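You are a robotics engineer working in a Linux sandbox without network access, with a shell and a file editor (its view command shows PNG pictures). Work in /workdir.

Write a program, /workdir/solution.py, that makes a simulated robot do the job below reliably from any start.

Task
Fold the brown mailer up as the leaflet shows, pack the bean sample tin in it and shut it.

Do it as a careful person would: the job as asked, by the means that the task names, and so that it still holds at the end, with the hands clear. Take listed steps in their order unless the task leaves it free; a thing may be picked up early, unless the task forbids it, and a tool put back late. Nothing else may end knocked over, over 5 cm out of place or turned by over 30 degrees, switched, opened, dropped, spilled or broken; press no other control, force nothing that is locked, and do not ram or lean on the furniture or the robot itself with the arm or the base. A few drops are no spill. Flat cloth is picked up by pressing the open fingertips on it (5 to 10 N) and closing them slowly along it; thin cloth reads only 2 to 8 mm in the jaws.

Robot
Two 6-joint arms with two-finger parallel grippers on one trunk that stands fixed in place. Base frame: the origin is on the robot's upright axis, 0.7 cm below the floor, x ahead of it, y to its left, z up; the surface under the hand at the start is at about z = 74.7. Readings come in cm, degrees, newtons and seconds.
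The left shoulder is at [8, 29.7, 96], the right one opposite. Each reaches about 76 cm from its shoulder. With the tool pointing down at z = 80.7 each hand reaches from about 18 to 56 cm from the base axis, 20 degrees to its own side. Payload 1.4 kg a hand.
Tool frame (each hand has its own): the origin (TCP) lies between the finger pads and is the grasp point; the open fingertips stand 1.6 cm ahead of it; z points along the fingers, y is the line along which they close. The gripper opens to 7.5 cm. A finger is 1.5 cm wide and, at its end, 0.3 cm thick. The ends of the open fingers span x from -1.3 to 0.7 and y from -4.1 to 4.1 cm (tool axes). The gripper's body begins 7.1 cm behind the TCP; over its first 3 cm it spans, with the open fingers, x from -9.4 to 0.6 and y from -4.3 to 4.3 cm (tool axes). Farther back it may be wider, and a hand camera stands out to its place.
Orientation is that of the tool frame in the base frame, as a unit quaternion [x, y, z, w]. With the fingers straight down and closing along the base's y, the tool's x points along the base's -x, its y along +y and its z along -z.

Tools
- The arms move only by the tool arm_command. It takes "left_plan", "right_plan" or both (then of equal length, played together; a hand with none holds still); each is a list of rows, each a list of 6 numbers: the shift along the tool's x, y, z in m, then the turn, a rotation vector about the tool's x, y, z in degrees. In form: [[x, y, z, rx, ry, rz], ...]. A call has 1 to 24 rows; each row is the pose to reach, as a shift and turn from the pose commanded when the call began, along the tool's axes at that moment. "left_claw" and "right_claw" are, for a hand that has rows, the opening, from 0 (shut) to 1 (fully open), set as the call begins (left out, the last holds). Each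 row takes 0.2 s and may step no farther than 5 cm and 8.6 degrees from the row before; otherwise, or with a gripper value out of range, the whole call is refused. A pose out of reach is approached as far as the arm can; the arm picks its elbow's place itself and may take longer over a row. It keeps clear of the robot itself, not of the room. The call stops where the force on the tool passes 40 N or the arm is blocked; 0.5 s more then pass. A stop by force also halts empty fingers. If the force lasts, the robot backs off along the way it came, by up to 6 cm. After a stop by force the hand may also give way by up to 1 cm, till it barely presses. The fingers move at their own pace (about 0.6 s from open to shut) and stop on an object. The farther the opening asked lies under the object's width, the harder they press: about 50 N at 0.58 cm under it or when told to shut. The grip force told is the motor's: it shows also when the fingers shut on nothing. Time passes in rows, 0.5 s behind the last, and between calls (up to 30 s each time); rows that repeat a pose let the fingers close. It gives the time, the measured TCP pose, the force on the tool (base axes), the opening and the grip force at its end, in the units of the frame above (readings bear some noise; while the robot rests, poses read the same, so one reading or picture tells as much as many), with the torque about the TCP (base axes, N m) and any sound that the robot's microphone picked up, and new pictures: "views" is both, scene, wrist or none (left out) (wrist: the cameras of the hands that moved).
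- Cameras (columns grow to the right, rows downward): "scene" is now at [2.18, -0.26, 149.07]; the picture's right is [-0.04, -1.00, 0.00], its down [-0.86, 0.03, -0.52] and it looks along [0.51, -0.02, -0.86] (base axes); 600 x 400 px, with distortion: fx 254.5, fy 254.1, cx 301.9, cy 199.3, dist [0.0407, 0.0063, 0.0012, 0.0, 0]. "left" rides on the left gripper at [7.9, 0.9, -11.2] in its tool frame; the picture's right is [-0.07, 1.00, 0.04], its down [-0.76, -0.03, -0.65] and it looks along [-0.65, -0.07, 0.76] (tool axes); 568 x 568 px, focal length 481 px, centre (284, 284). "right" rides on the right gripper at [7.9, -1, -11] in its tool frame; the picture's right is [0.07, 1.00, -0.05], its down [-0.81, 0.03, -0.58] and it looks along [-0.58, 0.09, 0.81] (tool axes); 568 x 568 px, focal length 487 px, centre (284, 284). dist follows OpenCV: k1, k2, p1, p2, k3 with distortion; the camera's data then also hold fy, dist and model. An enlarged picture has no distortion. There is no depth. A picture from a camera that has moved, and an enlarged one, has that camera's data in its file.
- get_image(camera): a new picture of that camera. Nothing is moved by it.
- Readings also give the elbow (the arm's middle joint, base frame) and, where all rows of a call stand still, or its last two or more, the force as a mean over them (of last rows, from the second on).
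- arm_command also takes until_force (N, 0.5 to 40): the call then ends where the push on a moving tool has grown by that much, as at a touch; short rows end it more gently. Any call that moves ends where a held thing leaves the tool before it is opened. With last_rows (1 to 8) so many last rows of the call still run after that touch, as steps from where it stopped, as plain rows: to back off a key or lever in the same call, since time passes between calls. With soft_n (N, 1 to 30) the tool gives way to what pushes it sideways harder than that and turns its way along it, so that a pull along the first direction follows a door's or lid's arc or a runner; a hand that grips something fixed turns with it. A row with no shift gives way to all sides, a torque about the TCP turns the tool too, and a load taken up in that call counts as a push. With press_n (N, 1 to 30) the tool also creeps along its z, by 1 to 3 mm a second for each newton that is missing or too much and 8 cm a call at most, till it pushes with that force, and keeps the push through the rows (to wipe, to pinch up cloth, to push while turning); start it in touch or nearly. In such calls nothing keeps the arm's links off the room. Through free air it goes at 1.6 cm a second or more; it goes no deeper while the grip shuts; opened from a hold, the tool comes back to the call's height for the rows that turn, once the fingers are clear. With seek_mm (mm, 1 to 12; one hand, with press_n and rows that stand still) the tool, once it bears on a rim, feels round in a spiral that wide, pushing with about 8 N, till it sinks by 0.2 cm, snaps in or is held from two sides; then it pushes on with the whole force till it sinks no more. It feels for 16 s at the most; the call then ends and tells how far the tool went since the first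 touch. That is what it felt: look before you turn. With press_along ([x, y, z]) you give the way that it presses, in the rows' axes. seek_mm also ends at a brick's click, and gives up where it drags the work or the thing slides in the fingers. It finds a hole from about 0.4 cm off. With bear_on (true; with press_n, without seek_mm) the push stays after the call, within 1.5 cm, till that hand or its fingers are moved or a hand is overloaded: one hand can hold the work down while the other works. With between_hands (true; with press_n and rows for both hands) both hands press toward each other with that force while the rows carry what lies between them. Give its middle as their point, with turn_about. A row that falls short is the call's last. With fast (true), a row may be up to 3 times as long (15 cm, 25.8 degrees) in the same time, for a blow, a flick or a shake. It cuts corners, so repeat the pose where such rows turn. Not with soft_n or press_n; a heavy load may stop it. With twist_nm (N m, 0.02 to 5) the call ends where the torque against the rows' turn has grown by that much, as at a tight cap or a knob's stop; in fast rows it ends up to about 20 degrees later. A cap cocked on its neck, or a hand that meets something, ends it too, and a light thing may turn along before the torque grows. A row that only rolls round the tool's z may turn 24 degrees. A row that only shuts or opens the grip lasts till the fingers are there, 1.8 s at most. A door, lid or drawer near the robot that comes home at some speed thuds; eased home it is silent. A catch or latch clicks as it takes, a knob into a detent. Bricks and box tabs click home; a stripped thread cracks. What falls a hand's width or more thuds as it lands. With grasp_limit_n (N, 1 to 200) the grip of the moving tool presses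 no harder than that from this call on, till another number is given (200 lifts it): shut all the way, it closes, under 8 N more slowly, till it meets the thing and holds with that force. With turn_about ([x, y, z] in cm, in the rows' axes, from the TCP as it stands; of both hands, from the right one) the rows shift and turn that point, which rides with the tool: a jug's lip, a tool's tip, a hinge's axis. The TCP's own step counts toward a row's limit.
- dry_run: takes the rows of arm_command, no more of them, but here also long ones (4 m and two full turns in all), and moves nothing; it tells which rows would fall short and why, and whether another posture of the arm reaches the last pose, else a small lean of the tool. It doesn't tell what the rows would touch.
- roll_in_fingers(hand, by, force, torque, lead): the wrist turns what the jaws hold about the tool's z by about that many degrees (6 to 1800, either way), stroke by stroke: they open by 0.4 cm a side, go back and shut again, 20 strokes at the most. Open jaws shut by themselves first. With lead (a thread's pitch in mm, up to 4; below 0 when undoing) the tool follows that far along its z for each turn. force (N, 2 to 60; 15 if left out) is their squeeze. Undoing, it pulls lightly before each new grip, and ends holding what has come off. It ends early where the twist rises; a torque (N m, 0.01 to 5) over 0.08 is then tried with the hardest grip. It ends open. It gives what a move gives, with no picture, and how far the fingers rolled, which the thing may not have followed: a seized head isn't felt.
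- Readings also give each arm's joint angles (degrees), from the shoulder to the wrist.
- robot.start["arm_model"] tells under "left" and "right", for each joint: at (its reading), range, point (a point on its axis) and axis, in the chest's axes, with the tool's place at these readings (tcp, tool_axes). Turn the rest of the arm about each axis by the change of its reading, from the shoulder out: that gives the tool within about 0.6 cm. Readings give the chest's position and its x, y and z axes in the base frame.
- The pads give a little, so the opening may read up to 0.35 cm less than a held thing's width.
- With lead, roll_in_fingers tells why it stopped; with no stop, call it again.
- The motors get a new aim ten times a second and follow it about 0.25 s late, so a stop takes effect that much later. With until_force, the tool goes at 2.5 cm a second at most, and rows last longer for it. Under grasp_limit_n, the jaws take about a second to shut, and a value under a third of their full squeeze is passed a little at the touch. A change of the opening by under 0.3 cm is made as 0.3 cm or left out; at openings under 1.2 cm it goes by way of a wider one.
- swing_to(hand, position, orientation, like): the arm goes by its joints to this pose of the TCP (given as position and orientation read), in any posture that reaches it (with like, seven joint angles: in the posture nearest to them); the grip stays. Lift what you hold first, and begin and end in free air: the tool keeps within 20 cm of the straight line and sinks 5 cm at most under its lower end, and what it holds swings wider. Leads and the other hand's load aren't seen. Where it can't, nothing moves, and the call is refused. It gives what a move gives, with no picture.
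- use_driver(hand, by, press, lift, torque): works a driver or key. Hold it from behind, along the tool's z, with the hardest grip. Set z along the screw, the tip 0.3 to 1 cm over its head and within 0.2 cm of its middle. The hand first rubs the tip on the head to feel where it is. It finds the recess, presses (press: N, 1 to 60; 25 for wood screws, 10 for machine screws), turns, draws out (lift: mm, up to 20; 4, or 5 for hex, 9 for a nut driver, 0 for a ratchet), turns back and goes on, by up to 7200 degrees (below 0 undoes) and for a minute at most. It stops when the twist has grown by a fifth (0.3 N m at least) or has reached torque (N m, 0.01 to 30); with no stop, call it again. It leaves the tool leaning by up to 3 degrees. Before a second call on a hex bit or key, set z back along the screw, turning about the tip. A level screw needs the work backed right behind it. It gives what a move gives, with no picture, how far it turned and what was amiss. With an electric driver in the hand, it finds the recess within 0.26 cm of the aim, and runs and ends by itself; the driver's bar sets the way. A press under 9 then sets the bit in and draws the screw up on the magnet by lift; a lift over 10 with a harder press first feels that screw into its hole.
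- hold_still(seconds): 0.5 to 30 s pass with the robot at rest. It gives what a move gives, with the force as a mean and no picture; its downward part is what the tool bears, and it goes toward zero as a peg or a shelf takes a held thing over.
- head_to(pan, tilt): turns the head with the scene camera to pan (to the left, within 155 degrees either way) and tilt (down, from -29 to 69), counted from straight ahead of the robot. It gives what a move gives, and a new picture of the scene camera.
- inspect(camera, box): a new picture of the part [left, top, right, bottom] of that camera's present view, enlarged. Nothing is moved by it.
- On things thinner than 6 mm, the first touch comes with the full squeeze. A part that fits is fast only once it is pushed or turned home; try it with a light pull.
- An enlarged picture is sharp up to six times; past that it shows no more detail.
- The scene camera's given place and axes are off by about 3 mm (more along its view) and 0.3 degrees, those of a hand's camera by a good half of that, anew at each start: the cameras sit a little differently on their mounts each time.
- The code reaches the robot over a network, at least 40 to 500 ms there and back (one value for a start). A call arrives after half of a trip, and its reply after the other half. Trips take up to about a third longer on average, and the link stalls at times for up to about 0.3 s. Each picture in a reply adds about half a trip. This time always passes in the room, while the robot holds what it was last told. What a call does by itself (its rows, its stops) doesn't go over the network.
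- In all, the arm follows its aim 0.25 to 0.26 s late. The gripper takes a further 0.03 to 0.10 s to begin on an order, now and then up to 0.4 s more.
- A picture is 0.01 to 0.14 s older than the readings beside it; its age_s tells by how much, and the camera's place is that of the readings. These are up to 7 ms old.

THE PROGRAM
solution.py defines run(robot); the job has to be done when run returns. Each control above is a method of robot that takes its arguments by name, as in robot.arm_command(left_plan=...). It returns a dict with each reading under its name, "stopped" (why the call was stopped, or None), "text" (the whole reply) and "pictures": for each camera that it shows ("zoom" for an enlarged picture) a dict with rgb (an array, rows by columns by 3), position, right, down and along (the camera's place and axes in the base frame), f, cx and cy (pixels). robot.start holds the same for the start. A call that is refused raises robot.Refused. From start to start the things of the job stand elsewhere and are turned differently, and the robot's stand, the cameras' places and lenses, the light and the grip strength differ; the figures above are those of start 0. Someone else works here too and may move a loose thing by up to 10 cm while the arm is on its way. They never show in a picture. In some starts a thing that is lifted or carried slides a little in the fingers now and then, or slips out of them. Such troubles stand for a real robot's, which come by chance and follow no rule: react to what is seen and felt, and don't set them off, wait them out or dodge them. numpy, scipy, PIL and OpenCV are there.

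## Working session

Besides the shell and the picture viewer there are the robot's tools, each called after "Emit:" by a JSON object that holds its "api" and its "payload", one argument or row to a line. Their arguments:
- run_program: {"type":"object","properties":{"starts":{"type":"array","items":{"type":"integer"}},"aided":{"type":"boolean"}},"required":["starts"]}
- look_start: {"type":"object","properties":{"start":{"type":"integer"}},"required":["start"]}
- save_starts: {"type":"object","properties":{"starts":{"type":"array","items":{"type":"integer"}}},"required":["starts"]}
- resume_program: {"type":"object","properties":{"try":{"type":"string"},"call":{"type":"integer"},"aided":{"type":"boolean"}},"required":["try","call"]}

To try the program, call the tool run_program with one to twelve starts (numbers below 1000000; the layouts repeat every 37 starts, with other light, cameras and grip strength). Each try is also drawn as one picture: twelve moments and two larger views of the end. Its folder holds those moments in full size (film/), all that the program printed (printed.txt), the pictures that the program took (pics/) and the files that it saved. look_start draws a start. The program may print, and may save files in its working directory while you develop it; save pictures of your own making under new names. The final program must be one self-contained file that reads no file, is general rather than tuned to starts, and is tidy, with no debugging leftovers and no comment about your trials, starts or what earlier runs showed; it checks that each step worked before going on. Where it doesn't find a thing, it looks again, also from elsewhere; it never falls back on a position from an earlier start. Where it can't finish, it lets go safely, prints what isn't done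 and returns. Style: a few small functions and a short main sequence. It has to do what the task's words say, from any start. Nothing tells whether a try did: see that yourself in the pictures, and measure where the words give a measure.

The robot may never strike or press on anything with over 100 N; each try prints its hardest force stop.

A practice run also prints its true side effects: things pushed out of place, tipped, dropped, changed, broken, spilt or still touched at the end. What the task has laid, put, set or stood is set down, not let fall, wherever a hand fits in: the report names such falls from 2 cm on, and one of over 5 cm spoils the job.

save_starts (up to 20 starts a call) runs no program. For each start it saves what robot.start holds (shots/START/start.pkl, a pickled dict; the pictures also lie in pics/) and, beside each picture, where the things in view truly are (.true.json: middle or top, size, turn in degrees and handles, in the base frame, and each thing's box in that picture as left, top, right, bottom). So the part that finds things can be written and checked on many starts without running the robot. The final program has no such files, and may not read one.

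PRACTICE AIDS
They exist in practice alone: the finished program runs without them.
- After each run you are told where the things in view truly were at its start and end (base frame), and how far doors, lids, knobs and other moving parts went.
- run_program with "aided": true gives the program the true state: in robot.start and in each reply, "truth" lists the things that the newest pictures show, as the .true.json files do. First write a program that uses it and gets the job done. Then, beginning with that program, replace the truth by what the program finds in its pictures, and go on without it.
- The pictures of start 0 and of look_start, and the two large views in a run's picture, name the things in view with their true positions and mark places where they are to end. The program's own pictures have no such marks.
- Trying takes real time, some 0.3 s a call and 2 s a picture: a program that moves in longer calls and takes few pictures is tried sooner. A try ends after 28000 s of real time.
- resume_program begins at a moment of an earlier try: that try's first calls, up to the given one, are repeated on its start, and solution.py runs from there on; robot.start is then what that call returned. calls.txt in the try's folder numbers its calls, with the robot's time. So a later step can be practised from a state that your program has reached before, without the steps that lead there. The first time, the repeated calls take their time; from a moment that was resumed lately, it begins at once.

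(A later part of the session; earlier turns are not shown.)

```bash
cd /workdir && cat m2_motion.py m6_skills.py
```

```text
STIFFNESS = np.radians([80, 80, 80, 10, 10, 10]) * 100
FRICTION = np.array([.42, 1.65, 1.0, 1.4, 1.1, 1.0])
PLAY, FLEX = np.array([.16, .1, 0, .15, .22, .33]), .06
USUAL_ERRORS = -.45 * np.isin(np.arange(24), (8, 9))
ERROR_SPREAD = np.repeat([2.5, 2.5, .3, .3, .6, .2, .15, .2], 3)
MID_JOINTS = np.array([25, 35, 75, 65, 90, 0])


class Arm:
    """One soft arm: where it truly is, and what to command so that it gets to a pose."""

    def __init__(self, name, side, reading):
        self.name, self.side = name, side
        self.errors, self.friction, self.sag = USUAL_ERRORS, FRICTION, np.zeros(6)
        self.load, self.contact, self.unsure = NOTHING, NIL, False
        self.take(reading)
        self.command = self.read
        self.goal = self.pose()

    def take(self, reading):
        R = Rotation.from_quat(reading[self.name + '_orientation']).as_matrix()
        self.read = Pose(reading[self.name + '_position'] + TCP_TO_TIP * R[:, 2], R)
        self.gap = reading[self.name + '_finger_gap']
        self.q = inverse(self.side, *self.read[:2])[0]

    def dead_band(self, q):
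        return self.friction * [1, np.clip(.6 + .65 * sin(q[1]), .5, 1.3), 1, 1, 1, 1]

    def lag(self):
        return inverse(self.side, *self.command[:2])[0] - self.q + self.sag

    def link_angles(self):
        free = np.clip(self.lag(), -FRICTION, FRICTION)
        return self.q - PLAY * free / FRICTION - FLEX * (self.lag() - free)

    def corrected(self, q, errors):
        """The true pose at these angles; errors are joint zeros, joint gains, the shoulder's shift and tilt."""
        p, R = forward(self.side, q + errors[:6] + errors[6:12] * (q - MID_JOINTS) / 50)[:2]
        tilt = turn(errors[15:18])
        return Pose(tilt @ (p - shoulder(self.side)) + shoulder(self.side) + errors[12:15], tilt @ R)

    def pose(self):
        return self.corrected(self.link_angles(), self.errors)

    def angles_for(self, pose):
        back, root = turn(-self.errors[15:18]), shoulder(self.side)
        q, margin = inverse(self.side, back @ (pose.p - self.errors[12:15] - root) + root, back @ pose.R)
        return q - self.errors[:6] - self.errors[6:12] * (q - MID_JOINTS) / 50, margin

    def balls(self, pose, gap=None):
        load = np.column_stack([pose.p + self.load[:, :3] @ pose.R.T, self.load[:, 3]])
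        return np.vstack([arm_balls(self.side, inverse(self.side, *pose[:2])[0], self.gap if gap is None else gap), load])

    def body(self):
        """The arm's balls where it is and where it is told to be, with a wide berth round the forearm."""
        balls = np.vstack([self.balls(self.pose()), self.balls(self.command)])
        return balls + (balls > 4) * [0, 0, 0, 5]

    def learn_friction(self, rests):
        """Fit each joint's friction and sag to how far it trailed its command at these rests."""
        bands = np.array([self.dead_band(q) * np.sign(lag) * (abs(lag) > .4 * self.dead_band(q)) for q, lag in rests])
        lags = np.array([lag for _, lag in rests]) * (bands != 0)
        terms = [np.column_stack([band, band != 0]) for band in bands.T]
        scale, bias = np.transpose([np.linalg.solve(A.T @ A + np.eye(2), A.T @ extra)
                                    for A, extra in zip(terms, (lags - bands).T)])
        self.friction, self.sag = self.friction * (1 + scale), self.sag - bias

    def strain(self, q, force):
        p, R, places, spins = forward(self.side, q)
        return np.cross(spins, p + R @ self.contact - places) @ force / STIFFNESS

    def commands(self, path):
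        """Poses to command along a path: each joint leads by its friction and by the force wanted."""
        last, way, found = None, np.zeros(6), []
        for pose in path:
            q = self.angles_for(pose)[0]
            strain = self.strain(q, pose.force)
            q = q + FLEX * strain
            way, last = way if last is None else np.clip(.7 * way + (q - last) / .08, -1, 1), q
            lead = way * self.dead_band(q) + strain
            q = np.clip(q + lead + PLAY * np.clip(lead / FRICTION, -1, 1) - self.sag, JOINT_LOW, JOINT_HIGH)
            found.append(Pose(*forward(self.side, q)[:2], pose.force))
        return found

    def rows(self, commands):
        p, R, _ = self.command
        return [[*((R.T @ (c.p - TCP_TO_TIP * c.R[:, 2] - p) + TCP_TO_TIP * Z) / 100).tolist(),
                 *turn_of(R.T @ c.R).tolist()] for c in commands]


def in_rows(aims):
    """The aims for one or both arms after the first, with steps between them no longer than a row may be."""
    rows = aims[:1]
    for aim in aims[1:]:
        count = max(step_count(a, b, 4.6, 8.4) for a, b in zip(rows[-1], aim))
        rows += zip(*(between(a, b, count) for a, b in zip(rows[-1], aim)))
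    return rows[1:]


class Rig:
    """The robot with both arms."""

    def __init__(self, robot):
        self.robot = robot
        self.arms = self.left, self.right = Arm('left', 1, robot.start), Arm('right', -1, robot.start)
        self.reply, self.clicks = robot.start, 0

    def take(self, reply):
        self.reply = reply
        self.clicks += sum(line.count('click') for line in reply['text'].split('\n') if 'heard' in line)
        for arm in self.arms:
            arm.take(reply)
        return reply

    def move(self, ways, step=2.5, gap=None, **options):
        """Lead each arm of ways through its poses, in step with the other. False if they were stopped."""
        paths = {arm: [arm.goal if arm.goal.force.any() else arm.pose()] for arm in ways}
        for k in range(max(map(len, ways.values()))):
            goals = {arm: way[min(k, len(way) - 1)] for arm, way in ways.items()}
            count = max(step_count(paths[arm][-1], goals[arm], step, 2 + 1.5 * step) for arm in ways)
            for arm in ways:
                paths[arm] += between(paths[arm][-1], goals[arm], count)
                arm.goal = goals[arm]
        for path in paths.values():
            path.insert(-1, between(*path[-2:], 4)[2])
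        aims = list(zip(*(arm.commands(paths[arm])[1:] for arm in ways)))
        if gap is not None:
            options[next(iter(ways)).name + '_claw'] = min(1., gap / 7.5)
        while aims:
            aims = in_rows([[arm.command for arm in ways]] + aims)
            if self.send(dict(zip(ways, zip(*aims[:24]))), options):
                aims = aims[24:]
            elif (slip := re.search(r'row (\d+).*left the tool', self.reply['text'])) and not any(len(arm.load) for arm in ways):
                aims = aims[int(slip[1]) - 1:]
            else:
                return False
        return True

    def send(self, commands, options):
        plans = {arm.name + '_plan': arm.rows(poses) for arm, poses in commands.items()}
        reply = self.take(self.robot.arm_command(**plans, **options))
        done = not reply['stopped'] and 'out of reach' not in reply['text']
        for arm, poses in commands.items():
            arm.command, arm.unsure = poses[-1] if done else arm.read, arm.unsure or not done
        return done

    def swing(self, arm, pose):
        """Go to a pose in free air by the joints; after it the commanded pose is known for sure."""
        self.take(self.robot.swing_to(hand=arm.name, position=(pose.p - TCP_TO_TIP * pose.R[:, 2]).tolist(),
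                                      orientation=Rotation.from_matrix(pose.R).as_quat().tolist()))
        arm.command, arm.goal, arm.unsure = pose, arm.pose(), False


# ---------------------------------------------------------------- handling card

def tip(point, z, x=-V, force=NIL):
    return Pose(np.array(point, float), axes(z, x), np.array(force, float))


def slant(right, front=0):
    """The way the fingers point when the hand leans so far to the right and to the front."""
    return unit([-sin(right) * cos(front), sin(front), -cos(right) * cos(front)])


def shifted(pose, by, force=NIL):
    return Pose(pose.p + by, pose.R, np.array(force, float))


def backed(pose, by=7):
    return shifted(pose, -by * pose.R[:, 2])


def reach(bench, arm, pose, gap=0):
    bench.travel(arm, bench.mailer.hand(pose), gap)


def bracing(grip, pose):
    """The holding hand's pose that takes up half of the other hand's sideways push."""
    return grip._replace(force=grip.force - .55 * pose.force * (U + V))


def stroke(bench, arm, poses, step=1., **options):
    """Lead a hand through poses that are given in the mailer's axes."""
    ways = {arm: poses}
    if bench.grip is not None:
        ways[bench.other(arm)] = [bench.grip if bench.held == 'ears' else bracing(bench.grip, pose) for pose in poses]
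    if not bench.move({arm: list(map(bench.mailer.hand, way)) for arm, way in ways.items()}, step, **options):
        raise Failed(f'the {arm.name} hand was stopped')


def withdraw(bench, arm, *shifts):
    """Stop pushing, and go by these shifts along the mailer's axes."""
    now = Pose(bench.mailer.local(arm.pose().p), turn(-bench.mailer.place[3] * Z) @ arm.pose().R)
    stroke(bench, arm, [shifted(now, by) for by in np.cumsum([NIL, *shifts], 0)], 1.5)


def pinch(bench, arm, pose, thickness):
    stroke(bench, arm, [pose] * 5, gap=0, grasp_limit_n=200)
    note(bench, 'pinched %.2f' % arm.gap, arm)
    if not .7 * thickness - .11 < arm.gap < thickness + .3:
        raise Failed(f'the card is not in the {arm.name} fingers')


def first_good(options, ease):
    """The first of these options whose ease reaches 1, or else the best one."""
    tried = []
    for option in options:
        tried.append((ease(option), option))
        if tried[-1][0] >= 1:
            break
    return max(tried, key=lambda pair: pair[0])[1]


def leeway(bench, arm, way):
    """How freely the arm can be led through these poses: 1 is ample, 0 is at a limit."""
    things, way = np.vstack([bench.fence, bench.other(arm).body()]), list(map(bench.mailer.hand, way))
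    return min(min(arm.angles_for(pose)[1] / 9, inverse(arm.side, *command[:2])[1] / 7, mount_gap(arm.balls(command)) / 1.5,
                   ball_gap(arm.balls(command), things) / 1.5) for pose, command in zip(way, arm.commands(way)))


HOLD_LEANS = (15, 10), (15, 25), (15, -10), (22, 0), (30, 10), (30, 25), (30, -10), (36, -3), (15, 40), (45, 10), (45, -10), (42, 25)


def blunt(R):
    """Whether shut fingers so turned press with both tips; with one tip under the other they pick up thin sheets."""
    return abs(R[2, 1]) < .53


def hold(bench, arm, spots, way, force, swept=NOTHING):
    """Press the card down at one of these spots, clear of the other hand's way."""
    other, hand = bench.other(arm), bench.mailer.hand
    hardest = max(way, key=lambda pose: norm(pose.force[:2]))
    way = list(map(hand, way))
    passing = np.vstack([other.balls(pose, 2) for pose in (way + other.commands(way))[::-1 - len(way) // 6]]) + [0, 0, 0, 1]
    things = np.vstack([bench.things(), swept, passing])

    def ease(grip):
        commands = arm.commands([hand(grip), hand(bracing(grip, hardest))])
        margin = min(arm.angles_for(hand(grip))[1], *(inverse(arm.side, *c[:2])[1] for c in commands)) / 4 - 1
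        if margin < 0 or bench.inland(hand(grip).p) < 1.5 or max(norm(c.p - hand(grip).p) for c in commands) > 13.5:
            return -9
        balls = np.vstack([arm.balls(c) for c in commands])
        room = min(1, margin, bench.room(arm, hand(grip), things, True), ball_gap(balls, passing), mount_gap(balls))
        return room - 4 * (1 + grip.force[2] / force)
    hands = [axes(slant(-arm.side * right, front), turn(roll * Z) @ -V) for (right, front), roll in
             product(HOLD_LEANS, (0, 30, -30, 60, -60, 90, -90))]
    grip = first_good((Pose(np.array((*spot, CARD)[:3]), R, -force * share * Z)
                       for share, R, spot in product((1, .85, .72, .6), filter(blunt, hands), spots)), ease)
    print('  hold', grip.p[:2], grip.R[:, 2], grip.R[:, 0], round(grip.force[2]), round(ease(grip), 1))
    if ease(grip) < -4:
        raise Failed(f'the {arm.name} hand finds no hold')
    bear_down(bench, arm, grip)


def bear_down(bench, arm, grip):
    reach(bench, arm, shifted(grip, 2.5 * Z))
    stroke(bench, arm, [shifted(grip, NIL), grip])
    bench.holder, bench.grip = arm, grip


def let_go(bench, upright=False):
    arm, grip, held = bench.holder, bench.grip, bench.held
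    bench.holder = bench.grip = bench.held = None
    if held == 'front':
        bench.mailer.folds['front'] = 90 if upright else 48
        grip = front_grip(arm, max(60, bench.mailer.folds['front']))
    if held in ('front', 'side'):
        stroke(bench, arm, [shifted(grip, NIL, -6 * Z)])
        stroke(bench, arm, [shifted(grip, NIL)], gap=4)
    withdraw(bench, arm, -5.5 * (held in ('front', 'side')) * grip.R[:, 2], 3 * Z)


Edge = namedtuple('Edge', 'panel spot R push bend')


def prying(mailer, edge, angle, extra=0):
    bend = edge.bend * min(1, angle / 18) + extra
    return pushing(mailer, edge.panel, angle, (*edge.spot, 0), edge.R, bend, edge.push)


def pry(bench, arm, edge, top):
    """Butt the fingertips against a panel's free edge and carry it up by friction. Gives the angle reached."""
    mailer, out = bench.mailer, PANELS[edge.panel].out
    start = prying(mailer, edge, 0)
    seat = Z if bench.inland(mailer.world(start.p)) > 0 else Z / 8
    reach(bench, arm, shifted(start, 1.8 * out + 3 * Z))
    stroke(bench, arm, [shifted(start, off * out, -down * seat - inward * out) for off, down, inward in
                        ((1.2, 0, 0), (1.2, 4, 0), (.1, 4, 7), (.1, 8, 3), (.1, 6, edge.push), (0, 0, edge.push))], .7)
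    reached, extra = -9, 1
    while extra < 8:
        finger = mailer.local(arm.pose().p)
        angle = mailer.angle_of(edge.panel, finger)
        miss = (finger - prying(mailer, edge, angle).p) @ out
        print('%.0f' % angle, end=' ')
        if abs(miss) > 1.5:
            break
        reached, extra = angle, extra + .5 * (angle < reached + 1)
        if reached > top:
            break
        stroke(bench, arm, [prying(mailer, edge, max(angle, 0) + 4, extra)], .15)
    withdraw(bench, arm, (3 + 6 * (1 - cos(min(reached, 90)))) * out)
    note(bench, 'pried')
    return reached


def pushing(mailer, name, angle, point, R, force, inward=0):
    """The pose that pushes on this point of a panel when that is folded so far."""
    mailer = mailer.bent(name, angle)
    along, up = mailer.ways(name)
    return Pose(mailer.folded(name, np.array(point, float)), R, force * up - inward * along)


def touching(mailer, name, spot, R, force=0):
    """The pose at which the shut fingers, with their tips over this spot of a panel's face, just touch it."""
    frame = mailer.folded(name, np.array([spot, NIL, U, V, -Z if spot[2] else Z]))
    point, ways = frame[0], frame[2:] - frame[1]
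    balls = SHUT_HAND[:, :3] @ (ways @ R).T + (*spot[:2], 0)
    aside = (balls[:, :2] @ RIMS[name][:, :2].T + RIMS[name][:, 2]).max(1, initial=0)
    over = aside < SHUT_HAND[:, 3]
    off = max(balls[over, 2] + np.sqrt(SHUT_HAND[over, 3] ** 2 - aside[over] ** 2))
    return Pose(point - off * ways[2], R, force * ways[2]), off


def cheapest_path(costs, steps):
    """One choice from each row of costs, such that they are least together with the steps between them."""
    total, links = costs[0], []
    for row in costs[1:]:
        links.append((total + steps).argmin(1))
        total = (total + steps).min(1) + row
    path = [total.argmin()]
    for link in links[::-1]:
        path.insert(0, link[path[0]])
    return path


def plan_fold(bench, arm, name, spots, states, doors):
    """Hands' orientations for pushing on these spots of a panel through these states of the mailer.

    They keep clear of all else, and in the states numbered by doors the hand can be drawn back."""
    hands = np.array([axes(slant(-arm.side * out, front), -V + Z) @ turn(roll * Z) for out, front, roll in
                      product(range(-15, 76, 15), range(-15, 61, 15), range(-120, 121, 20))])

    def strain(pose, things, least):
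        margin = arm.angles_for(pose)[1]
        return 99 if margin < least else max(0, 12 + least - margin) / 5 + 2 * max(0, 2 - bench.room(arm, pose, things, True))

    def cost(k, R, things):
        pose, off = touching(states[k], name, spots[k], R)
        found = 99 if off > 5 or pose.p[2] < .2 else off + strain(bench.mailer.hand(pose), things, 6)
        return found + (k in doors and found < 99 and strain(bench.mailer.hand(backed(pose)), things, 1))
    costs, fixed = [], np.vstack([bench.fence, tin_balls(bench.tin), bench.other(arm).body()])
    for k, state in enumerate(states):
        things = np.vstack([fixed, state.balls(set(PANELS) - set(family(name)))])
        costs.append([cost(k, R, things) for R in hands])
    path = cheapest_path(np.array(costs), 4 * np.expm1(3 - np.einsum('aij,bij->ab', hands, hands)))
    print('  plan', name, np.array([row[k] for row, k in zip(costs, path)]), [(k // 78 * 15 - 15, k // 13 % 6 * 15 - 15, k % 13 * 20 - 120) for k in map(int, path[::len(path) // 2 - 1 or 1])])
    if max(row[k] for row, k in zip(costs, path)) > 15:
        raise Failed(f'the {arm.name} hand has no room at the {name}')
    return hands[path]


Sweep = namedtuple('Sweep', 'name way out rest')


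def plan_sweep(bench, arm, name, spot, top, rest, force, by=None, give=None, start=None):
    """Plan to fold a crease to the top angle by a spot of its panel, or of the one named, while another gives way.

    With start, the fingers begin on that spot and slide over to the other."""
    mailer, now, start, by = bench.mailer, bench.mailer.folds[name], np.array(start or spot, float), by or name
    way, radius = np.sign(top - now), (start - PANELS[name].hinge) @ PANELS[name].out
    angles = np.linspace(now - way * (4 + 60 / radius), top, int(abs(top - now) / 14) + 3)
    spots = start + np.clip(way * (angles - now - 10) / 55, 0, 1)[:, None] * (spot - start)
    forces = force * np.clip(way * (angles - now) / (12 + .8 * max(0, now)), 0, 1)
    states = [mailer.bent(name, angle) for angle in angles]
    for (state, spot, force), (kin, stiffness) in product(zip(states, spots, forces), (give or {}).items()):
        lever = state.folded(by, spot) - state.folded(kin, PANELS[kin].hinge)
        state.folds[kin] += np.cross(lever, force * state.ways(by)[1]) @ np.cross(*state.ways(kin)) / stiffness
    out = max(0, np.argmin(abs(angles - rest)) - 1)
    hands = plan_fold(bench, arm, by, spots, states, (0, out))
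    return Sweep(name, [touching(state, by, *push)[0] for state, *push in zip(states, spots, hands, forces)], out, rest)


def sweep(bench, arm, plan):
    """Push a panel as planned, let it spring back to its rest, and draw the fingers off it."""
    name, way, out, rest = plan
    reach(bench, arm, backed(way[0]))
    stroke(bench, arm, way[:1], 1.5)
    follow(bench, arm, way[1:] + way[-1:])
    note(bench, 'top', arm)
    bench.mailer.folds[name] = rest
    stroke(bench, arm, eased(way[:out:-1]) + [backed(way[out], 0), backed(way[out])], 1.5)


def eased(way):
    return [pose._replace(force=pose.force / 2) for pose in way]


def follow(bench, arm, way, watched=U + V + Z):
    """Go through poses one by one, and push harder or softer wherever the fingers trail or run ahead."""
    extra = NIL
    for pose in way:
        arm.goal = arm.pose()._replace(force=arm.goal.force)
        stroke(bench, arm, [shifted(pose, NIL, pose.force + extra)], .7)
        miss = (pose.p - bench.mailer.local(arm.pose().p)) * watched
        extra = np.clip(extra + .9 * np.clip(miss, -1.2, 1.2), -3.5, 3.5)
        trace(bench, arm, extra)
        if norm(miss) > 2.8:
            raise Failed(f'the {arm.name} hand strayed from its way')


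def push_through(bench, arm, way, slack):
    """Go slowly through poses at which the fingers bear on the card, and see that they get to each."""
    for pose in way:
        stroke(bench, arm, [pose], .35)
        note(bench, 'push', arm)
        if norm(bench.mailer.local(arm.pose().p) - pose.p) > slack:
            raise Failed(f'the {arm.name} fingers slid off the card')
```

```bash
cd /workdir && cat m6_tidy.py m7_steps.py
```

```text
# ---------------------------------------------------------------- making room

BEST_STATION = np.array([41, 2, TABLE_GUESS, -90])
RIGHT_HAND_ROOM = np.array([[28, -2, 2, 7], [33, -2, 2, 7]])
DRAG_SPOTS = [*product(['base'], (0, 7, -7), [0]), *product(['back'], (0, 7, -7), [9.5]), *product(['lid'], (0, 7, -7), [19]),
              ('left outer', -14, 0), ('left inner', -21, 0), ('right outer', 14, 0), ('right inner', 21, 0)]


def ridge(arm):
    return np.array([-10.5 * arm.side, 0, WALL + CARD])


def placed(mailer, balls):
    return np.column_stack([mailer.world(balls[:, :3]), balls[:, 3]])


def choose_station(bench):
    """Where the blank should lie: on the table, in reach of both arms, and with room beside the leaflet."""
    def cost(place):
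        mailer = Mailer(place)
        inland = bench.inland(mailer.world(np.array([[12, 0, 0], [9, -5, 0], [-18, -10, 0]])))
        lacks = [2.5 - ball_gap(mailer.footprint(), bench.fence), 3 - min(inland)]
        return np.sum(np.clip(lacks, 0, None) ** 2) + np.sum(((mailer.place - BEST_STATION) / [2, 7, 1, 5]) ** 2)
    return np.array(min(product((40, 41, 42), range(-7, 17), [bench.mailer.place[2]], (-93, -90, -88)), key=cost))


def slide_path(start, goal, clearance):
    """Places along the table from start to goal, by a detour if the straight way has too little clearance."""
    def path(shift, share):
        via = (start + goal) / 2 + [*shift, 0, share * (goal[3] - start[3])]
        return np.vstack([np.linspace(start, via, 6)[:-1], np.linspace(via, goal, 6)])
    wanted = min(1.5, clearance(start), clearance(goal)) - .5
    return first_good((path(*option) for option in product(sorted(product(range(-12, 13, 4), repeat=2), key=norm), (0, .4, -.4))),
                      lambda places: min(map(clearance, places)) - wanted + 1)


def blank_path(bench, things):
    return slide_path(bench.mailer.place, bench.station,
                      lambda place: min(ball_gap(Mailer(place).footprint(), things), bench.inland(place[:3]) - 9))


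def sliding(places, spot, R, force):
    """The poses of a fingertip that bears on a spot of a thing and slides it through these places."""
    points = np.array([Mailer(place).world(np.array(spot)) for place in places])
    pulls = [NIL, *(.42 * step / max(norm(step), .02) for step in np.diff(points, axis=0))]
    return ([Pose(points[0] + 3 * Z, R), Pose(points[0], R)] + [Pose(p, R, force * (pull - Z)) for p, pull in zip(points, pulls)]
            + [Pose(points[-1], R, -force * Z), Pose(points[-1], R), Pose(points[-1] + 3 * Z, R)])


def way_ease(bench, arm, way, scenes):
    """How freely the arm goes along a sliding way; scenes are the things around at its successive places."""
    def ease(pose, command, things):
        things = things[things[:, 2] + things[:, 3] > pose.p[2] + 1]
        return min(arm.angles_for(pose)[1] / 10, bench.room(arm, pose, things, True) / 2.5, bench.inland(pose.p) / 2,
                   mount_gap(arm.balls(command)) / 1.5)
    poses = way[2:-3:2]
    return min(map(ease, poses, arm.commands(poses), scenes[::2]))


def slide(bench, ways):
    """Go along sliding ways, and at their ends pull harder till the fingers have got there."""
    def go(parts):
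        if not bench.move(parts, 1.):
            raise Failed('a hand was stopped while it slid something')
    for arm, way in ways.items():
        bench.travel(arm, way[0], 0)
    go({arm: way[1:3] for arm, way in ways.items()})
    if any(abs(arm.pose().p - way[2].p)[2] > 1.4 for arm, way in ways.items()):
        raise Failed('the fingers did not land on what they were to slide')
    ends = {arm: shifted(way[-4], arm.pose().p - way[2].p, way[-4].force) for arm, way in ways.items()}
    go({arm: way[3:-3] for arm, way in ways.items()})
    for _ in range(6):
        misses = {arm: np.clip(end.p - arm.pose().p, -1, 1) * (U + V) for arm, end in ends.items()}
        if max(map(norm, misses.values())) < .25:
            break
        go({arm: [arm.goal._replace(force=arm.goal.force + 1.3 * miss)] for arm, miss in misses.items()})
    go({arm: [shifted(pose, (arm.pose().p - pose.p) * (U + V), pose.force) for pose in way[-3:]] for arm, way in ways.items()})


def drag_mailer(bench):
    """Press both hands on level parts of the mailer and slide it a part of its way to the station."""
    places = blank_path(bench, np.vstack([bench.fence, tin_balls(bench.tin)]))
    places = places[abs(places[:, 3] - places[0, 3]) < 42]
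    spots = [bench.mailer.folded(name, np.array([u, v, CARD])) for name, u, v in DRAG_SPOTS]
    spots = [spot for spot in spots if spot[2] < 1] + [ridge(arm) for arm in bench.arms if arm.name + ' top' in bench.locked]
    scenes = [np.vstack([bench.fence, Mailer(place, bench.mailer.folds).balls()]) for place in places]

    def ways(arm):
        def ease(way):
            return min(1, way_ease(bench, arm, way, scenes))
        hands = [axes(turn(-90 * Z) @ slant(-20 * arm.side, front), turn(roll * Z) @ -U)
                 for roll, front in product((0, 70, -70), (15, 0, 30))]
        found = [first_good((sliding(places, spot, R, 12) for R in filter(blunt, hands)), ease) for spot in spots]
        return [(way, ease(way)) for way in found]

    def merit(pair):
        (left, a), (right, b) = pair
        gap = min(ball_gap(bench.left.balls(left[k]), bench.right.balls(right[k])) for k in (0, -1))
        return (30 * min(a, b, gap / 9) - abs(norm(left[1].p - right[1].p) - 22)
                - norm(bench.mailer.local((left[1].p + right[1].p) / 2) - 5 * V) / 2)
    (left, _), (right, _) = best = max(product(*map(ways, bench.arms)), key=merit)
    print('  drag', places[-1], bench.mailer.local(left[1].p), bench.mailer.local(right[1].p), round(merit(best)))
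    slide(bench, {bench.left: left, bench.right: right})
    bench.mailer.place = places[-1].copy()
    bench.park(*bench.arms)


def slide_tin(bench, fitness):
    """Press a fingertip's side on the tin and slide it, as far as one arm can, towards a place whose fitness is 1."""
    card = np.vstack([bench.mailer.footprint(), bench.fence])

    def clearance(place):
        return min(ball_gap(tin_balls(place), card), bench.inland(place[:3]) - 3)

    def ways():
        for count, lean, arm, roll in product((11, 8, 6, 4), (15, 30, 45, 58), bench.arms[::-1], (80, -80, 60, -60)):
            out = unit((places[count // 3, :3] - shoulder(arm.side)) * (U + V))
            yield arm, sliding(places[:count], TIN[2] * Z, axes(sin(lean) * out - cos(lean) * Z, -out) @ turn(roll * Z), 6)
    goals = [np.array([x, y, *bench.tin[2:]]) for x, y in product(range(30, 76, 2), range(-44, 6, 2))]
    goals = [goal for goal in goals if bench.inland(tin_balls(goal)[:, :3]).min() > 1.5 and clearance(goal) > 1]
    goals.sort(key=lambda goal: abs(norm(goal[:2] - shoulder(-1)[:2]) - 42) + norm(goal - bench.tin) / 3)
    places = slide_path(bench.tin, first_good(goals, fitness), clearance)
    scenes = [np.vstack([bench.fence, bench.mailer.balls()])] * len(places)
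    arm, way = first_good(ways(), lambda option: way_ease(bench, *option, scenes))
    print('  slide', arm.name, way[1].p, way[-2].p, way[0].R[2], round(way_ease(bench, arm, way, scenes), 1), round(min(map(clearance, places)), 1))
    slide(bench, {arm: way})
    bench.tin[:2] = way[-1].p[:2]
    bench.park(arm)


# ---------------------------------------------------------------- front wall and back wall

def settled(angle):
    """Where a crease comes to rest after it was folded so far."""
    return .55 * angle - 3


def overfold(bench, name, usual):
    """How far to fold a crease so that it rests square: as usual, or by as much more as it fell short before."""
    bench.tops[name] = min(176, bench.tops[name] + (89 - bench.mailer.folds[name]) / .6 * (bench.mailer.folds[name] > 65)
                           if name in bench.tops else usual)
    return bench.tops[name]


def wedge(bench, arm, entry, way):
    """Slide the leaning fingers under a lifted flap as far as its root, and lift what it hangs on."""
    reach(bench, arm, shifted(entry, 2 * Z - .5 * U))
    stroke(bench, arm, [shifted(entry, NIL, -Z), shifted(between(entry, way[0], 5)[1], NIL, 3 * U - Z),
                        shifted(way[0], NIL, 4 * U - Z)], .7)
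    note(bench, 'under', arm)
    follow(bench, arm, [shifted(pose, NIL, pose.force + (1 + .5 * pose.force[2]) * U) for pose in way[1:]], V + Z)
    note(bench, 'lifted', arm)


def lift_ear(bench):
    edge = Edge('left front ear', (-16.65, -9.3), axes(slant(0, 5), -V), 7, 1.5)
    hold(bench, bench.right, product((2, 4, 6), (-2, 0, 2)), [prying(bench.mailer, edge, a) for a in range(0, 70, 10)], 24)
    bench.mailer.folds[edge.panel] = settled(pry(bench, bench.left, edge, 55))


def lift_front(bench):
    R = turn(-10 * Z) @ axes(slant(-54, 3), -V)
    way = [pushing(bench.mailer, 'front', a, (-9.6, -11.3, -min(.5, a / 20)), turn(-.5 * min(a, 56) * U) @ R, 7 * min(1, a / 14))
           for a in (*range(0, 65, 8), 64)]
    hold(bench, bench.right, product((0, 2), (0, 2)), way, 24, bench.mailer.swept('front', 75))
    wedge(bench, bench.left, shifted(way[0], -7.5 * U), way)
    stroke(bench, bench.left, eased(way[:2:-1]) + [shifted(way[2], NIL), shifted(way[2], -8 * U)])
    bench.mailer.folds['front'] = settled(70)


def front_grip(arm, angle, lean=20):
    """The pose that pinches the front wall and holds it at this angle, and the mailer down by it."""
    R = turn((90 - angle) * U)
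    return Pose(R @ [(lean / 9 - 9) * arm.side, 0, 3] - HALF_DEPTH * V, R @ axes(slant(-lean * arm.side), -arm.side * U), -16 * Z)


def to_front(bench, arm, lean):
    """The way to the front wall, as it leans: above it, with the open fingers round it, and pinching it."""
    rest = bench.mailer.folds['front']
    angle = np.clip(rest + 18, 60, 90)
    grip = shifted(front_grip(arm, angle, lean), NIL)
    around = shifted(grip, max(0, WALL * sin(angle - rest) - 1.3) * turn((90 - angle) * U) @ -V)
    return [shifted(around, -3.5 * grip.R[:, 2] + 2 * Z + V), shifted(around, -3.5 * grip.R[:, 2]), around, grip]


def take_front(bench, arm, lean=20):
    above, *down, grip = to_front(bench, arm, lean)
    reach(bench, arm, above, 5)
    stroke(bench, arm, down)
    note(bench, 'around', arm)
    pinch(bench, arm, grip, CARD)


def tipped(pose, pivot, by, force=NIL):
    return Pose(pivot + (pose.p - pivot) @ turn(by).T, turn(by) @ pose.R, turn(by) @ force)


def crease_back(bench):
    """Hold the back wall flat and tilt the base up by the front wall, so that afterwards the lid stays lifted."""
    def tilting(lean):
        return [tipped(front_grip(arm, 60 - tilt / 2.2, lean), HALF_DEPTH * V, -tilt * U, min(2.4, tilt / 5) * Z)
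                for tilt in range(0, 85, 12)]
    mailer, arm = bench.mailer, bench.left
    lean = first_good((30, 38, 22, 45, 14), lambda lean: leeway(bench, arm, to_front(bench, arm, lean) + tilting(lean)))
    way = tilting(lean)
    card = Pose(np.vstack([mailer.folded(name, COVER[name]) for name in set(PANELS) - set(family('back'))]), np.eye(3))
    swept = np.vstack([mailer.world(tipped(card, HALF_DEPTH * V, -tilt * U).p) for tilt in (50, 70, 88)])
    hold(bench, bench.right, product((6, 8.5), (9, 10)), way, 18, np.insert(swept, 3, CARD, 1))
    take_front(bench, arm, lean)
    follow(bench, arm, way[1:])
    note(bench, 'top', arm)
    stroke(bench, arm, [shifted(pose, NIL) for pose in way[:2:-1]], 2)
    let_go(bench)
    mailer.folds['back'] = 33
    withdraw(bench, bench.right, 8 * Z + 6 * U)
    bench.park(bench.right)
    stroke(bench, arm, [shifted(pose, NIL) for pose in way[2::-1]], 2)
    stroke(bench, arm, [shifted(front_grip(arm, angle, lean), NIL, -8 * Z) for angle in (60, 75, 90, 75, 60)])
    stroke(bench, arm, way[:1], gap=4)
    withdraw(bench, arm, -6 * way[0].R[:, 2], 4 * Z + V)
    mailer.folds['front'] = settled(90)


def raise_back(bench):
    plan = plan_sweep(bench, bench.right, 'back', (4, 21, 0), 142, 72, 2.4, 'lid', {'lid': 2.5}, (12.5, 22, 0))
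    hold(bench, bench.left, [(-16.2, 0), (-19, 0)], plan.way, 22, bench.mailer.swept('back', 155))
    sweep(bench, bench.right, plan)


# ---------------------------------------------------------------- ears and side walls

FINGER_EDGE, NOTCH_PUSH = np.array([-3.1, 0, -3.2]), U / 6 - Z


def pinch_front(bench, arm):
    """Hold the front wall upright, and the mailer down by it."""
    take_front(bench, arm)
    stroke(bench, arm, [front_grip(arm, 90)])
    bench.holder, bench.grip, bench.held, bench.mailer.folds['front'] = arm, front_grip(arm, 90), 'front', 90
    note(bench, 'upright', arm)


def fold_ear(bench, arm, wall):
    name, s = f'{arm.name} {wall} ear', -arm.side
    how = (dict(spot=(14.5 * s, 9.1, 0), start=(15.6 * s, 10.8, 0), give={'back': .9}) if wall == 'back'
           else dict(spot=(14.5 * s, -9.6, 0)))
    sweep(bench, arm, plan_sweep(bench, arm, name, top=overfold(bench, name, 165), rest=90, force=2.2, **how))


def hold_ears(bench, arm):
    """Lay the fingers' slanted edges in the notch between the left ears, and so hold both long walls upright."""
    mailer, R = bench.mailer, turn(-10 * Z) @ axes(slant(-36, 12), U)

    def bearing(back, spot, force):
        point = mailer.bent('back', back).folded('left back ear', np.array([*spot, CARD / 2]))
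        return Pose(point - 1.5 * V - R @ FINGER_EDGE, R, force * NOTCH_PUSH)
    way = [bearing(back, (-13.7, 12.5), push) for back, push in zip(np.linspace(mailer.folds['back'], 92, 4), (3, 5, 7, 9))]
    grip = bearing(92, (-15.3, 11.9), 22)
    reach(bench, arm, shifted(way[0], 3.5 * Z - 3 * V - 2 * U), 1.2)
    bench.grip = front_grip(bench.holder, 93)
    stroke(bench, arm, [shifted(way[0], 1.2 * Z)])
    arm.contact = FINGER_EDGE
    for pose in way + [shifted(grip, NIL, push * NOTCH_PUSH + along * V) for push, along in ((12, -5), (18, -7), (18, 8), (22, 0))]:
        stroke(bench, arm, [pose], .5)
        note(bench, 'notch', arm)
    let_go(bench, True)
    bench.holder, bench.grip, bench.held = arm, grip._replace(p=mailer.local(arm.pose().p)), 'ears'
    mailer.folds.update(front=90, back=90)
    note(bench, 'alone', arm)


def lean_lid(bench):
    """Bend the lid back a little, so that its wings are out of the inner walls' way."""
    sweep(bench, bench.right, plan_sweep(bench, bench.right, 'lid', (1, 24.5, CARD), -22, -9, 2.4))


def pinch_side(bench, arm):
    """Hold the mailer down by its finished right wall."""
    grip = tip((10.5, -1.3, 2.5), slant(0, 20), -V, -18 * Z)
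    reach(bench, arm, backed(grip), 4)
    stroke(bench, arm, [shifted(grip, NIL)])
    pinch(bench, arm, shifted(grip, NIL), 1)
    stroke(bench, arm, [grip])
    bench.holder, bench.grip, bench.held = arm, grip, 'side'
    note(bench, 'side %.2f' % arm.gap, arm)


def raise_side(bench, arm):
    """Tip the mailer up by the wall that is held, put the fingers under the side's flap, and fold that up."""
    s, mailer, holder, (outer, strip, inner) = -arm.side, bench.mailer, bench.holder, family(arm.name + ' outer')
    R, before = axes(slant(52 * s, 15), -V), holder.pose().p
    level = front_grip(holder, 90) if bench.held == 'front' else bench.grip
    way = [touching(mailer.bent(outer, wall).bent(inner, mailer.folds[inner] + 14), inner, (21 * s, -2, 0), R, 1.7)[0]
           for wall in np.linspace(12, 90, 8)]
    reach(bench, arm, shifted(way[0], 6 * s * U + Z))
    bench.grip = shifted(tipped(level, level.p, -8 * s * V), 2.5 * Z, Z)
    stroke(bench, arm, [shifted(way[0], 6 * s * U), shifted(way[0], NIL)], .7)
    note(bench, 'under', arm)
    for bench.grip in shifted(level, NIL, -2 * Z), level:
        stroke(bench, arm, way[:1], .7)
    mailer.place[:2] += (holder.pose().p - before)[:2]
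    note(bench, 'lowered', arm)
    if bench.held == 'front':
        bench.grip, mailer.folds['front'] = front_grip(holder, 82), 82
    follow(bench, arm, way[1:])
    note(bench, 'top', arm)
    stroke(bench, arm, [shifted(pose, NIL) for pose in way[:1:-1]] + [shifted(way[1], 5 * s * U)], 1.5)
    mailer.folds[outer] = settled(90)


PALM_EDGE = np.array([.3, 0, -8.7])


def straddling(mailer, arm, wall, top, lean, spot=(19.7, -2), gap=4.2):
    """The pose with one finger on this spot of the inner wall and the other outside, and that finger's place."""
    s, (outer, strip, inner) = -arm.side, family(arm.name + ' outer')
    state = mailer.bent(outer, wall).bent(strip, top).bent(inner, mailer.folds[inner] + 10 * (top > mailer.folds[strip] + 4))
    finger = state.folded(inner, np.array([spot[0] * s, spot[1], -.1]))
    return tip(finger + gap / 2 * (s * cos(lean) * U - sin(lean) * Z), slant(lean * s, 24)), finger


def creasing(mailer, arm, wall, top, lean, moments, *where):
    """The straddling pose whose push gives these moments at the outer wall's foot and at its top."""
    pose, finger = straddling(mailer, arm, wall, top, lean, *where)
    outer, strip, _ = family(arm.name + ' outer')
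    levers = [np.cross(arm.side * V, finger - mailer.bent(outer, wall).folded(name, PANELS[name].hinge)) for name in (outer, strip)]
    return shifted(pose, NIL, np.linalg.solve([*levers, V], [*moments, 0]))


def crease_top(bench, arm):
    """Stand the outer wall up, bend its top crease over the ears, and fold that further while the wall leans out."""
    s, mailer, (outer, strip, _) = -arm.side, bench.mailer, family(arm.name + ' outer')
    rest = mailer.folds[outer]
    way = [shifted(straddling(mailer, arm, wall, mailer.folds[strip] + 2, 50)[0], NIL,
                   np.interp(wall, [rest, 90], [0, 2.5]) * mailer.bent(outer, wall).ways(outer)[1])
           for wall in np.linspace(max(26, rest - 12), 90, 7)]
    over = [shifted(straddling(mailer, arm, 90, top, lean)[0], NIL, -force * (s * cos(dip) * U + sin(dip) * Z))
            for top, lean, dip, force in ((8, 50, 22, 5), (22, 48, 36, 8), (45, 45, 56, 8.5), (64, 38, 72, 9))]
    reach(bench, arm, shifted(way[0], 6 * s * U), 4.2)
    stroke(bench, arm, way[:1])
    follow(bench, arm, way[1:] + way[-1:])
    note(bench, 'up', arm)
    push_through(bench, arm, over, 2.3)
    follow(bench, arm, [creasing(mailer, arm, wall, top, 30, (foot, 23)) for wall, top, foot in
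                        ((82, 80, 8), (72, 90, -3), (60, 100, -12), (48, 107, -16))], U)
    note(bench, 'out', arm)
    stroke(bench, arm, [creasing(mailer, arm, 50, top, 30, (0, moment)) for top, moment in ((85, 10), (60, 0), (35, 0))])
    mailer.folds.update({outer: 47, strip: settled(112)})
    note(bench, 'creased', arm)


def astride(arm):
    """The pose with a finger on either side of a double wall and the palm just over it."""
    return tip((-10.5 * arm.side, 2.5, 1.8), slant(0, 48), -V)


def roll_side(bench, arm):
    """Stand the outer wall up with one finger, and with the other roll the inner wall over the ears into the box."""
    def rolling(height, lean, inward, down):
        return tip(((11 - 2.9 * cos(lean)) * s, -1, height + 2.9 * sin(lean)), slant(lean * s, 24), -V, (-inward * s, 0, -down))
    s, mailer = -arm.side, bench.mailer
    rest, strip, _ = (mailer.folds[name] for name in family(arm.name + ' outer'))
    way = [creasing(mailer, arm, wall, top, lean, moments, (21.3, -1), 5.8) for wall, top, lean, *moments in
           ((rest, strip - 25, 40, 0, 0), (rest, strip, 48, 0, 0), (60, strip + 6, 52, 9, 4), (75, strip + 10, 52, 19, 5))]
    if norm(mailer.local(arm.pose().p) - way[0].p) > 5:
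        reach(bench, arm, backed(way[0], 4), 5.8)
    stroke(bench, arm, way[:1], gap=5.8)
    follow(bench, arm, way[1:], U)
    push_through(bench, arm, [rolling(4.1, 46, 4.5, 0), rolling(4.6, 33, 3, 3), rolling(4.9, 18, 1.5, 6)], 1.5)
    push_through(bench, arm, [tip((9.2 * s, -.5, 3.5), slant(0, 26), -V, -3 * Z)], 2)
    stroke(bench, arm, [shifted(astride(arm), -.7 * s * U)], .5, gap=4.4)
    note(bench, 'around', arm)


def squeeze_side(bench, arm):
    """Squeeze the double wall, bear on it with the palm, and ease the fingers till the tabs drop into their slots."""
    pressing, clicks = shifted(astride(arm), -.6 * Z, -20 * Z), bench.clicks
    stroke(bench, arm, [astride(arm)] * 4, gap=.6, grasp_limit_n=200)
    note(bench, 'shut %.2f' % arm.gap, arm)
    arm.contact = PALM_EDGE
    for gap, push in (1.02, 15), (1.09, 14), (.95, 13), (1.05, 12), (1.14, 11), (.98, 10), (.91, 10), (1.05, 16):
        if bench.held == 'ears':
            bench.grip = bench.grip._replace(force=push * NOTCH_PUSH)
        stroke(bench, arm, [pressing] * 2, gap=.6)
        stroke(bench, arm, [pressing] * 7, gap=gap)
        state(bench, 'cycle', arm)
        if bench.clicks > clicks:
            stroke(bench, arm, [pressing] * 4, gap=1.5)
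            bench.locked |= {'front', 'back', arm.name + ' front ear', arm.name + ' back ear', *family(arm.name + ' outer')}
            break
    stroke(bench, arm, [astride(arm)])
    stroke(bench, arm, [astride(arm)], gap=3)
    withdraw(bench, arm, 6 * Z - 3 * V)
    state(bench, 'off', arm)
    bench.mailer.folds.update(dict.fromkeys({*family(arm.name + ' outer'), *bench.locked}, 90))
```

```bash
cd /workdir && cat m8_shut.py a2.py a3.py; cat ft; cat mk; cat sub.py
```

```text
# ---------------------------------------------------------------- the tin

def tin_grip(bench, place):
    """The ease with which the right hand can take the tin at this place, its lean, and its pose."""
    things = np.vstack([bench.fence, bench.mailer.balls()])

    def option(tilt, lean, flip):
        pose = Pose(place[:3] + (1 + abs(tilt) / 40) * Z, turn((place[3] + flip) * Z) @ turn(tilt * U) @ axes(slant(lean), U))
        margin = min(bench.right.angles_for(shifted(pose, up * Z))[1] for up in (0, 6))
        return min(margin / 8, ball_gap(bench.right.balls(pose, 7.5), things) / 1.5), lean, pose
    return first_good((option(*each) for each in product((0, 8, -8, 15, -15), (15, 8, 22, 30), (0, 180))), lambda found: found[0])


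def take_tin(bench, arm, take):
    bench.travel(arm, shifted(take, 6 * Z), 7.5)
    seen = fit_tin(bench.look_from(arm), bench.tin)
    print('  tin', bench.tin, seen)
    if seen is None or norm(seen[:2] - bench.tin[:2]) > .9 or abs(sin(seen[3] - bench.tin[3])) > .15:
        raise Failed('the tin is not where it was')
    take = shifted(take, (seen - bench.tin)[:3] * .7)
    if not (bench.move({arm: [take]}, 1.) and bench.move({arm: [take] * 8}, gap=0, grasp_limit_n=45)
            and abs(arm.gap - TIN[1]) < .5):
        raise Failed('the tin is not in the fingers')
    balls, bench.tin = tin_balls(bench.tin), None
    arm.load = np.column_stack([(balls[:, :3] - take.p) @ take.R, balls[:, 3]])
    if not bench.move({arm: [shifted(take, 6 * Z)]}, 1.):
        raise Failed('the tin slipped')


def pack_tin(bench):
    arm, (ease, lean, take) = bench.right, tin_grip(bench, bench.tin)
    if ease < .7:
        return slide_tin(bench, lambda place: min(tin_grip(bench, place + [1, y, 0, 0])[0] for y in (-1, 1)))
    put = Pose(np.array([-1, 0, 1.6]), turn(7 * U) @ axes(slant(lean), U))
    take_tin(bench, arm, take)
    reach(bench, arm, shifted(put, 8 * Z - V), None)
    stroke(bench, arm, [shifted(put, .7 * Z)])
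    stroke(bench, arm, [shifted(put, NIL, -4 * Z)], .3)
    note(bench, 'put %.2f' % arm.gap, arm)
    arm.load = NOTHING
    stroke(bench, arm, [put] * 4, gap=6.3)
    stroke(bench, arm, [shifted(put, 8 * Z - V)], 1.5)


# ---------------------------------------------------------------- shutting

def fold_wing(bench, arm):
    s = -arm.side
    plan = plan_sweep(bench, arm, arm.name + ' wing', (13.9 * s, 18.6, 0), overfold(bench, arm.name + ' wing', 166), 90, 3.5, give={'lid': 3.5})
    hold(bench, bench.other(arm), [(u * s, -.5, CARD + TIN[2]) for u in (-2, -4)], plan.way, 20,
         bench.mailer.swept(plan.name, 166))
    sweep(bench, arm, plan)


def hold_ridge(bench, arm):
    bear_down(bench, arm, tip((-10.1 * arm.side, 1.5, WALL + CARD), slant(-31 * arm.side, 10), -V, -25 * Z))
    bench.held = 'ridge'
    note(bench, 'ridge', arm)


def fold_tuck(bench, arm):
    """Pinch the tuck flap by its end and roll it forward."""
    def pinching(lean, lid, tuck):
        state = mailer.bent('lid', lid).bent('tuck', tuck)
        return Pose(state.folded('tuck', np.array([6.8 * s, 28.7, CARD / 2])), turn((lid + tuck) * U) @ axes(slant(lean * s), s * U),
                    -np.interp(tuck - rest[1], [0, 20], [0, 2.4]) * state.ways('lid')[1])

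    def rolling(ahead, lean):
        way = [pinching(lean, *angles) for angles in np.linspace((rest[0] + ahead, rest[1]), (-10, 98), 8)]
        end = pinching(lean, -5, 52)
        return [backed(way[0], 5), *way, backed(end, 0), backed(end, 6)]
    mailer, s = bench.mailer, -arm.side
    rest = mailer.folds['lid'], mailer.folds['tuck']
    near, *way, end, away = first_good(starmap(rolling, product((0, 5), (70, 76, 64, 82, 58))), lambda way: leeway(bench, arm, way))
    reach(bench, arm, near, 5)
    stroke(bench, arm, way[:1])
    pinch(bench, arm, way[0], CARD)
    stroke(bench, arm, way[1:] + way[-1:])
    note(bench, 'top', arm)
    mailer.folds.update(lid=-3, tuck=settled(98))
    stroke(bench, arm, [end])
    stroke(bench, arm, [end], gap=3)
    stroke(bench, arm, [away], 1.5)


def lower_lid(bench, arm):
    sweep(bench, arm, plan_sweep(bench, arm, 'lid', (0, 28.6, 0), 68, 26, 2.7, 'tuck', {'tuck': 1.5}, (-4 * arm.side, 28.6, 0)))


def tuck_in(bench, arm):
    """With one finger push the tuck flap in behind the front wall, and with the other bring the lid down."""
    def closing(lean):
        def hand(front):
            return axes(slant(lean * s, front), s * U)
        way = [pushing(mailer.bent('lid', lid), 'tuck', tuck, (-3 * s, 30.2, -.1), hand(30), push, -drag)
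               for lid, tuck, push, drag in path]
        way += [Pose(np.array([-3 * s, v, z]), hand(front), push * V - down * Z) for v, z, front, push, down in
                ((-5.9, 7, 18, 1.5, 3), (-6.4, 7, 7, -.5, 4), (-7.6, 6.6, 0, 0, 6), (-7.6, 6.6, 0, 0, 11))]
        return [shifted(pose, 2.5 * pose.R[:, 1] * np.sign(pose.R[1, 1]), pose.force) for pose in way]
    mailer, s = bench.mailer, -arm.side
    rest, tuck = mailer.folds['lid'], mailer.folds['tuck']
    path = [(rest - 14, tuck - 8, 0, 0), (rest, tuck, 0, 0), (rest / 2 + 25, tuck + 10, 1.4, 0), (49, 78, 2.7, -.3), (50, 95, 4, 0),
            (51, 103, 4.5, .6), (53, 108, 4.6, 1), (58, 109, 4.6, 1.2), (63, 109, 4.5, 1.4), (68, 107, 4, 1.4)]
    way = first_good(map(closing, (18, 26, 34, 42)), lambda way: leeway(bench, arm, way))
    reach(bench, arm, way[0], 5)
    stroke(bench, arm, way[1:2], .6)
    follow(bench, arm, way[2:-4], V + Z)
    push_through(bench, arm, way[-4:], 1.6)
    mailer.folds.update(lid=90, tuck=90)
    withdraw(bench, arm, 4 * Z)


def press_lid(bench, arm):
    def pressing(out, front):
        R = axes(slant(-out * arm.side, front), -V)
        return [pushing(bench.mailer, 'lid', angle, (0, 23, 0), R, force) for angle, force in ((rest - 16, 0), (rest, 0), (90, 16))]
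    rest = bench.mailer.folds['lid']
    way = first_good(starmap(pressing, product((5, 15), (10, 20))), lambda way: leeway(bench, arm, way))
    reach(bench, arm, way[0])
    stroke(bench, arm, way[1:], .5)
    note(bench, 'pressed', arm)
    bench.mailer.folds.update(lid=90, tuck=90)
    withdraw(bench, arm, 4 * Z)
exec(open('tv.py').read())
import multiprocessing as mp
cv2.setNumThreads(1)
for a in sys.argv[2:]:
    if '=' in a: exec(a)
RUNS=[a for a in sys.argv[2:] if '=' not in a] or '098_0 098_3 098_4 098_12 101_3 102_3 097_8'.split()
MODE=sys.argv[1]
def pal(r):
    s=shots({'101_3':'098_3','102_3':'098_3'}.get(r,r))[0];return learn_palette(s[1],Mailer(s[2]))
J=[]
for r in RUNS:
    r,*only=r.split(':');S=shots(r);p=pal(r)
    J+=[(r,k,p,s,S[min(k+1,len(S)-1)]) for k,s in enumerate(S) if s[2] is not None and (not only or str(k) in only)]
def one(i):
    r,k,p,(n,pic,pl,fo,arms,gp,gf,lock),nx=J[i]
    tr=Mailer(pl,fo);tr.folds.update(dict.fromkeys(lock,90));g=Mailer(gp,gf)
    if MODE=='fail':
        g=Mailer(pl,nx[6])
        if nx[7]!=lock or max(abs(g.folds[n]-tr.folds[n]) for n in NAMES)<8: return None
    if MODE=='moved':
        rng=np.random.default_rng(i);a=rng.uniform(0,360);g.place+=[9*cos(a),9*sin(a),0,rng.uniform(-25,25)]
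        if i%3: return None
    t=time.time();sc=likeness(pic,p,arms);m=fit_mailer(sc,g,[n for n in NAMES[1:] if n not in lock])
    return '%s:%d'%(r,k),time.time()-t,sc(m)-sc(tr),(m.place-tr.place)[[0,1,3]],' '.join('%s %.0f/%.0f'%(sh(n),m.folds[n],tr.folds[n])+'*'*int(abs(m.folds[n]-g.folds[n])<1) for n in NAMES if abs(m.folds[n]-tr.folds[n])>5.5),draw(pic,m)
with mp.Pool(2) as P: O=[o for o in P.map(one,range(len(J)),1) if o]
print('; '.join('%s %.1f %s%s'%(o[0],o[2],o[4],' %s'%o[3]*int(max(abs(o[3])/[.4,.4,1])>1)) for o in O if o[4] or max(abs(o[3])/[.4,.4,1])>1))
E=np.array([o[3] for o in O]);np.set_printoptions(precision=2);print(len(O),'t %.1f'%np.mean([o[1] for o in O]),np.median(E,0),np.percentile(abs(E),90,0))
pickle.dump({o[0]:o[5] for o in O},open('/tmp/ims.pkl','wb'))
exec(open('tv.py').read())
I=pickle.load(open('/tmp/ims.pkl','rb'));o=[]
for s in sys.argv[1:]:
    r=s.split(':')[0];z=shots({'101_3':'098_3','102_3':'098_3'}.get(r,r))[0];p=learn_palette(z[1],Mailer(z[2]));S=shot(s);print(p)
    f=likeness(S[1],p,S[4]);c=dict(zip(f.__code__.co_freevars,[x.cell_contents for x in f.__closure__]))
    e=c['edges'].max(0).reshape(c['card'].shape).clip(0)
    o+=[I[s],np.uint8(np.stack([255*e,64+60*c['card'],64+60*c['card']],-1))]
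sheet(o,2)
#!/bin/sh
# ft run start [from-pattern] [to-pattern]; T=1 shows traces, VI=1 vision
sed -n "/${3:-bias\|^from}/,/${4:-^END}/p" /workdir/runs/$1_start$2/full.txt | grep -v '^EXC\|^END' | if [ -n "$T" ]; then cat; else grep -v '~ x'; fi | if [ -n "$VI" ]; then cat; else sed 's/| vision.*//'; fi | sed 's/out of reach, approached as far as the arm can//; s/  */ /g; s/\[ /[/g; s/\. / /g; s/\.\]/]/g; s/ \]/]/g; s/-0 /0 /g; s/ tilt 0//; s/fold the //; s/\([^0-9]\)0\./\1./g' | cut -c1-${W:-170}
#!/bin/sh
cd /workdir; cat m[1-9]_*.py xd.py "$@" > solution.py
def sub(f,a,b):
    s=open('/workdir/'+f).read();assert s.count(a)==1,(f,a,s.count(a));open('/workdir/'+f,'w').write(s.replace(a,b))
def cut(f,start,end,new):
    f='/workdir/'+f;s=open(f).read();a=s.index(start);b=s.index(end,a) if end else len(s);open(f,'w').write(s[:a]+new+s[b:])
```

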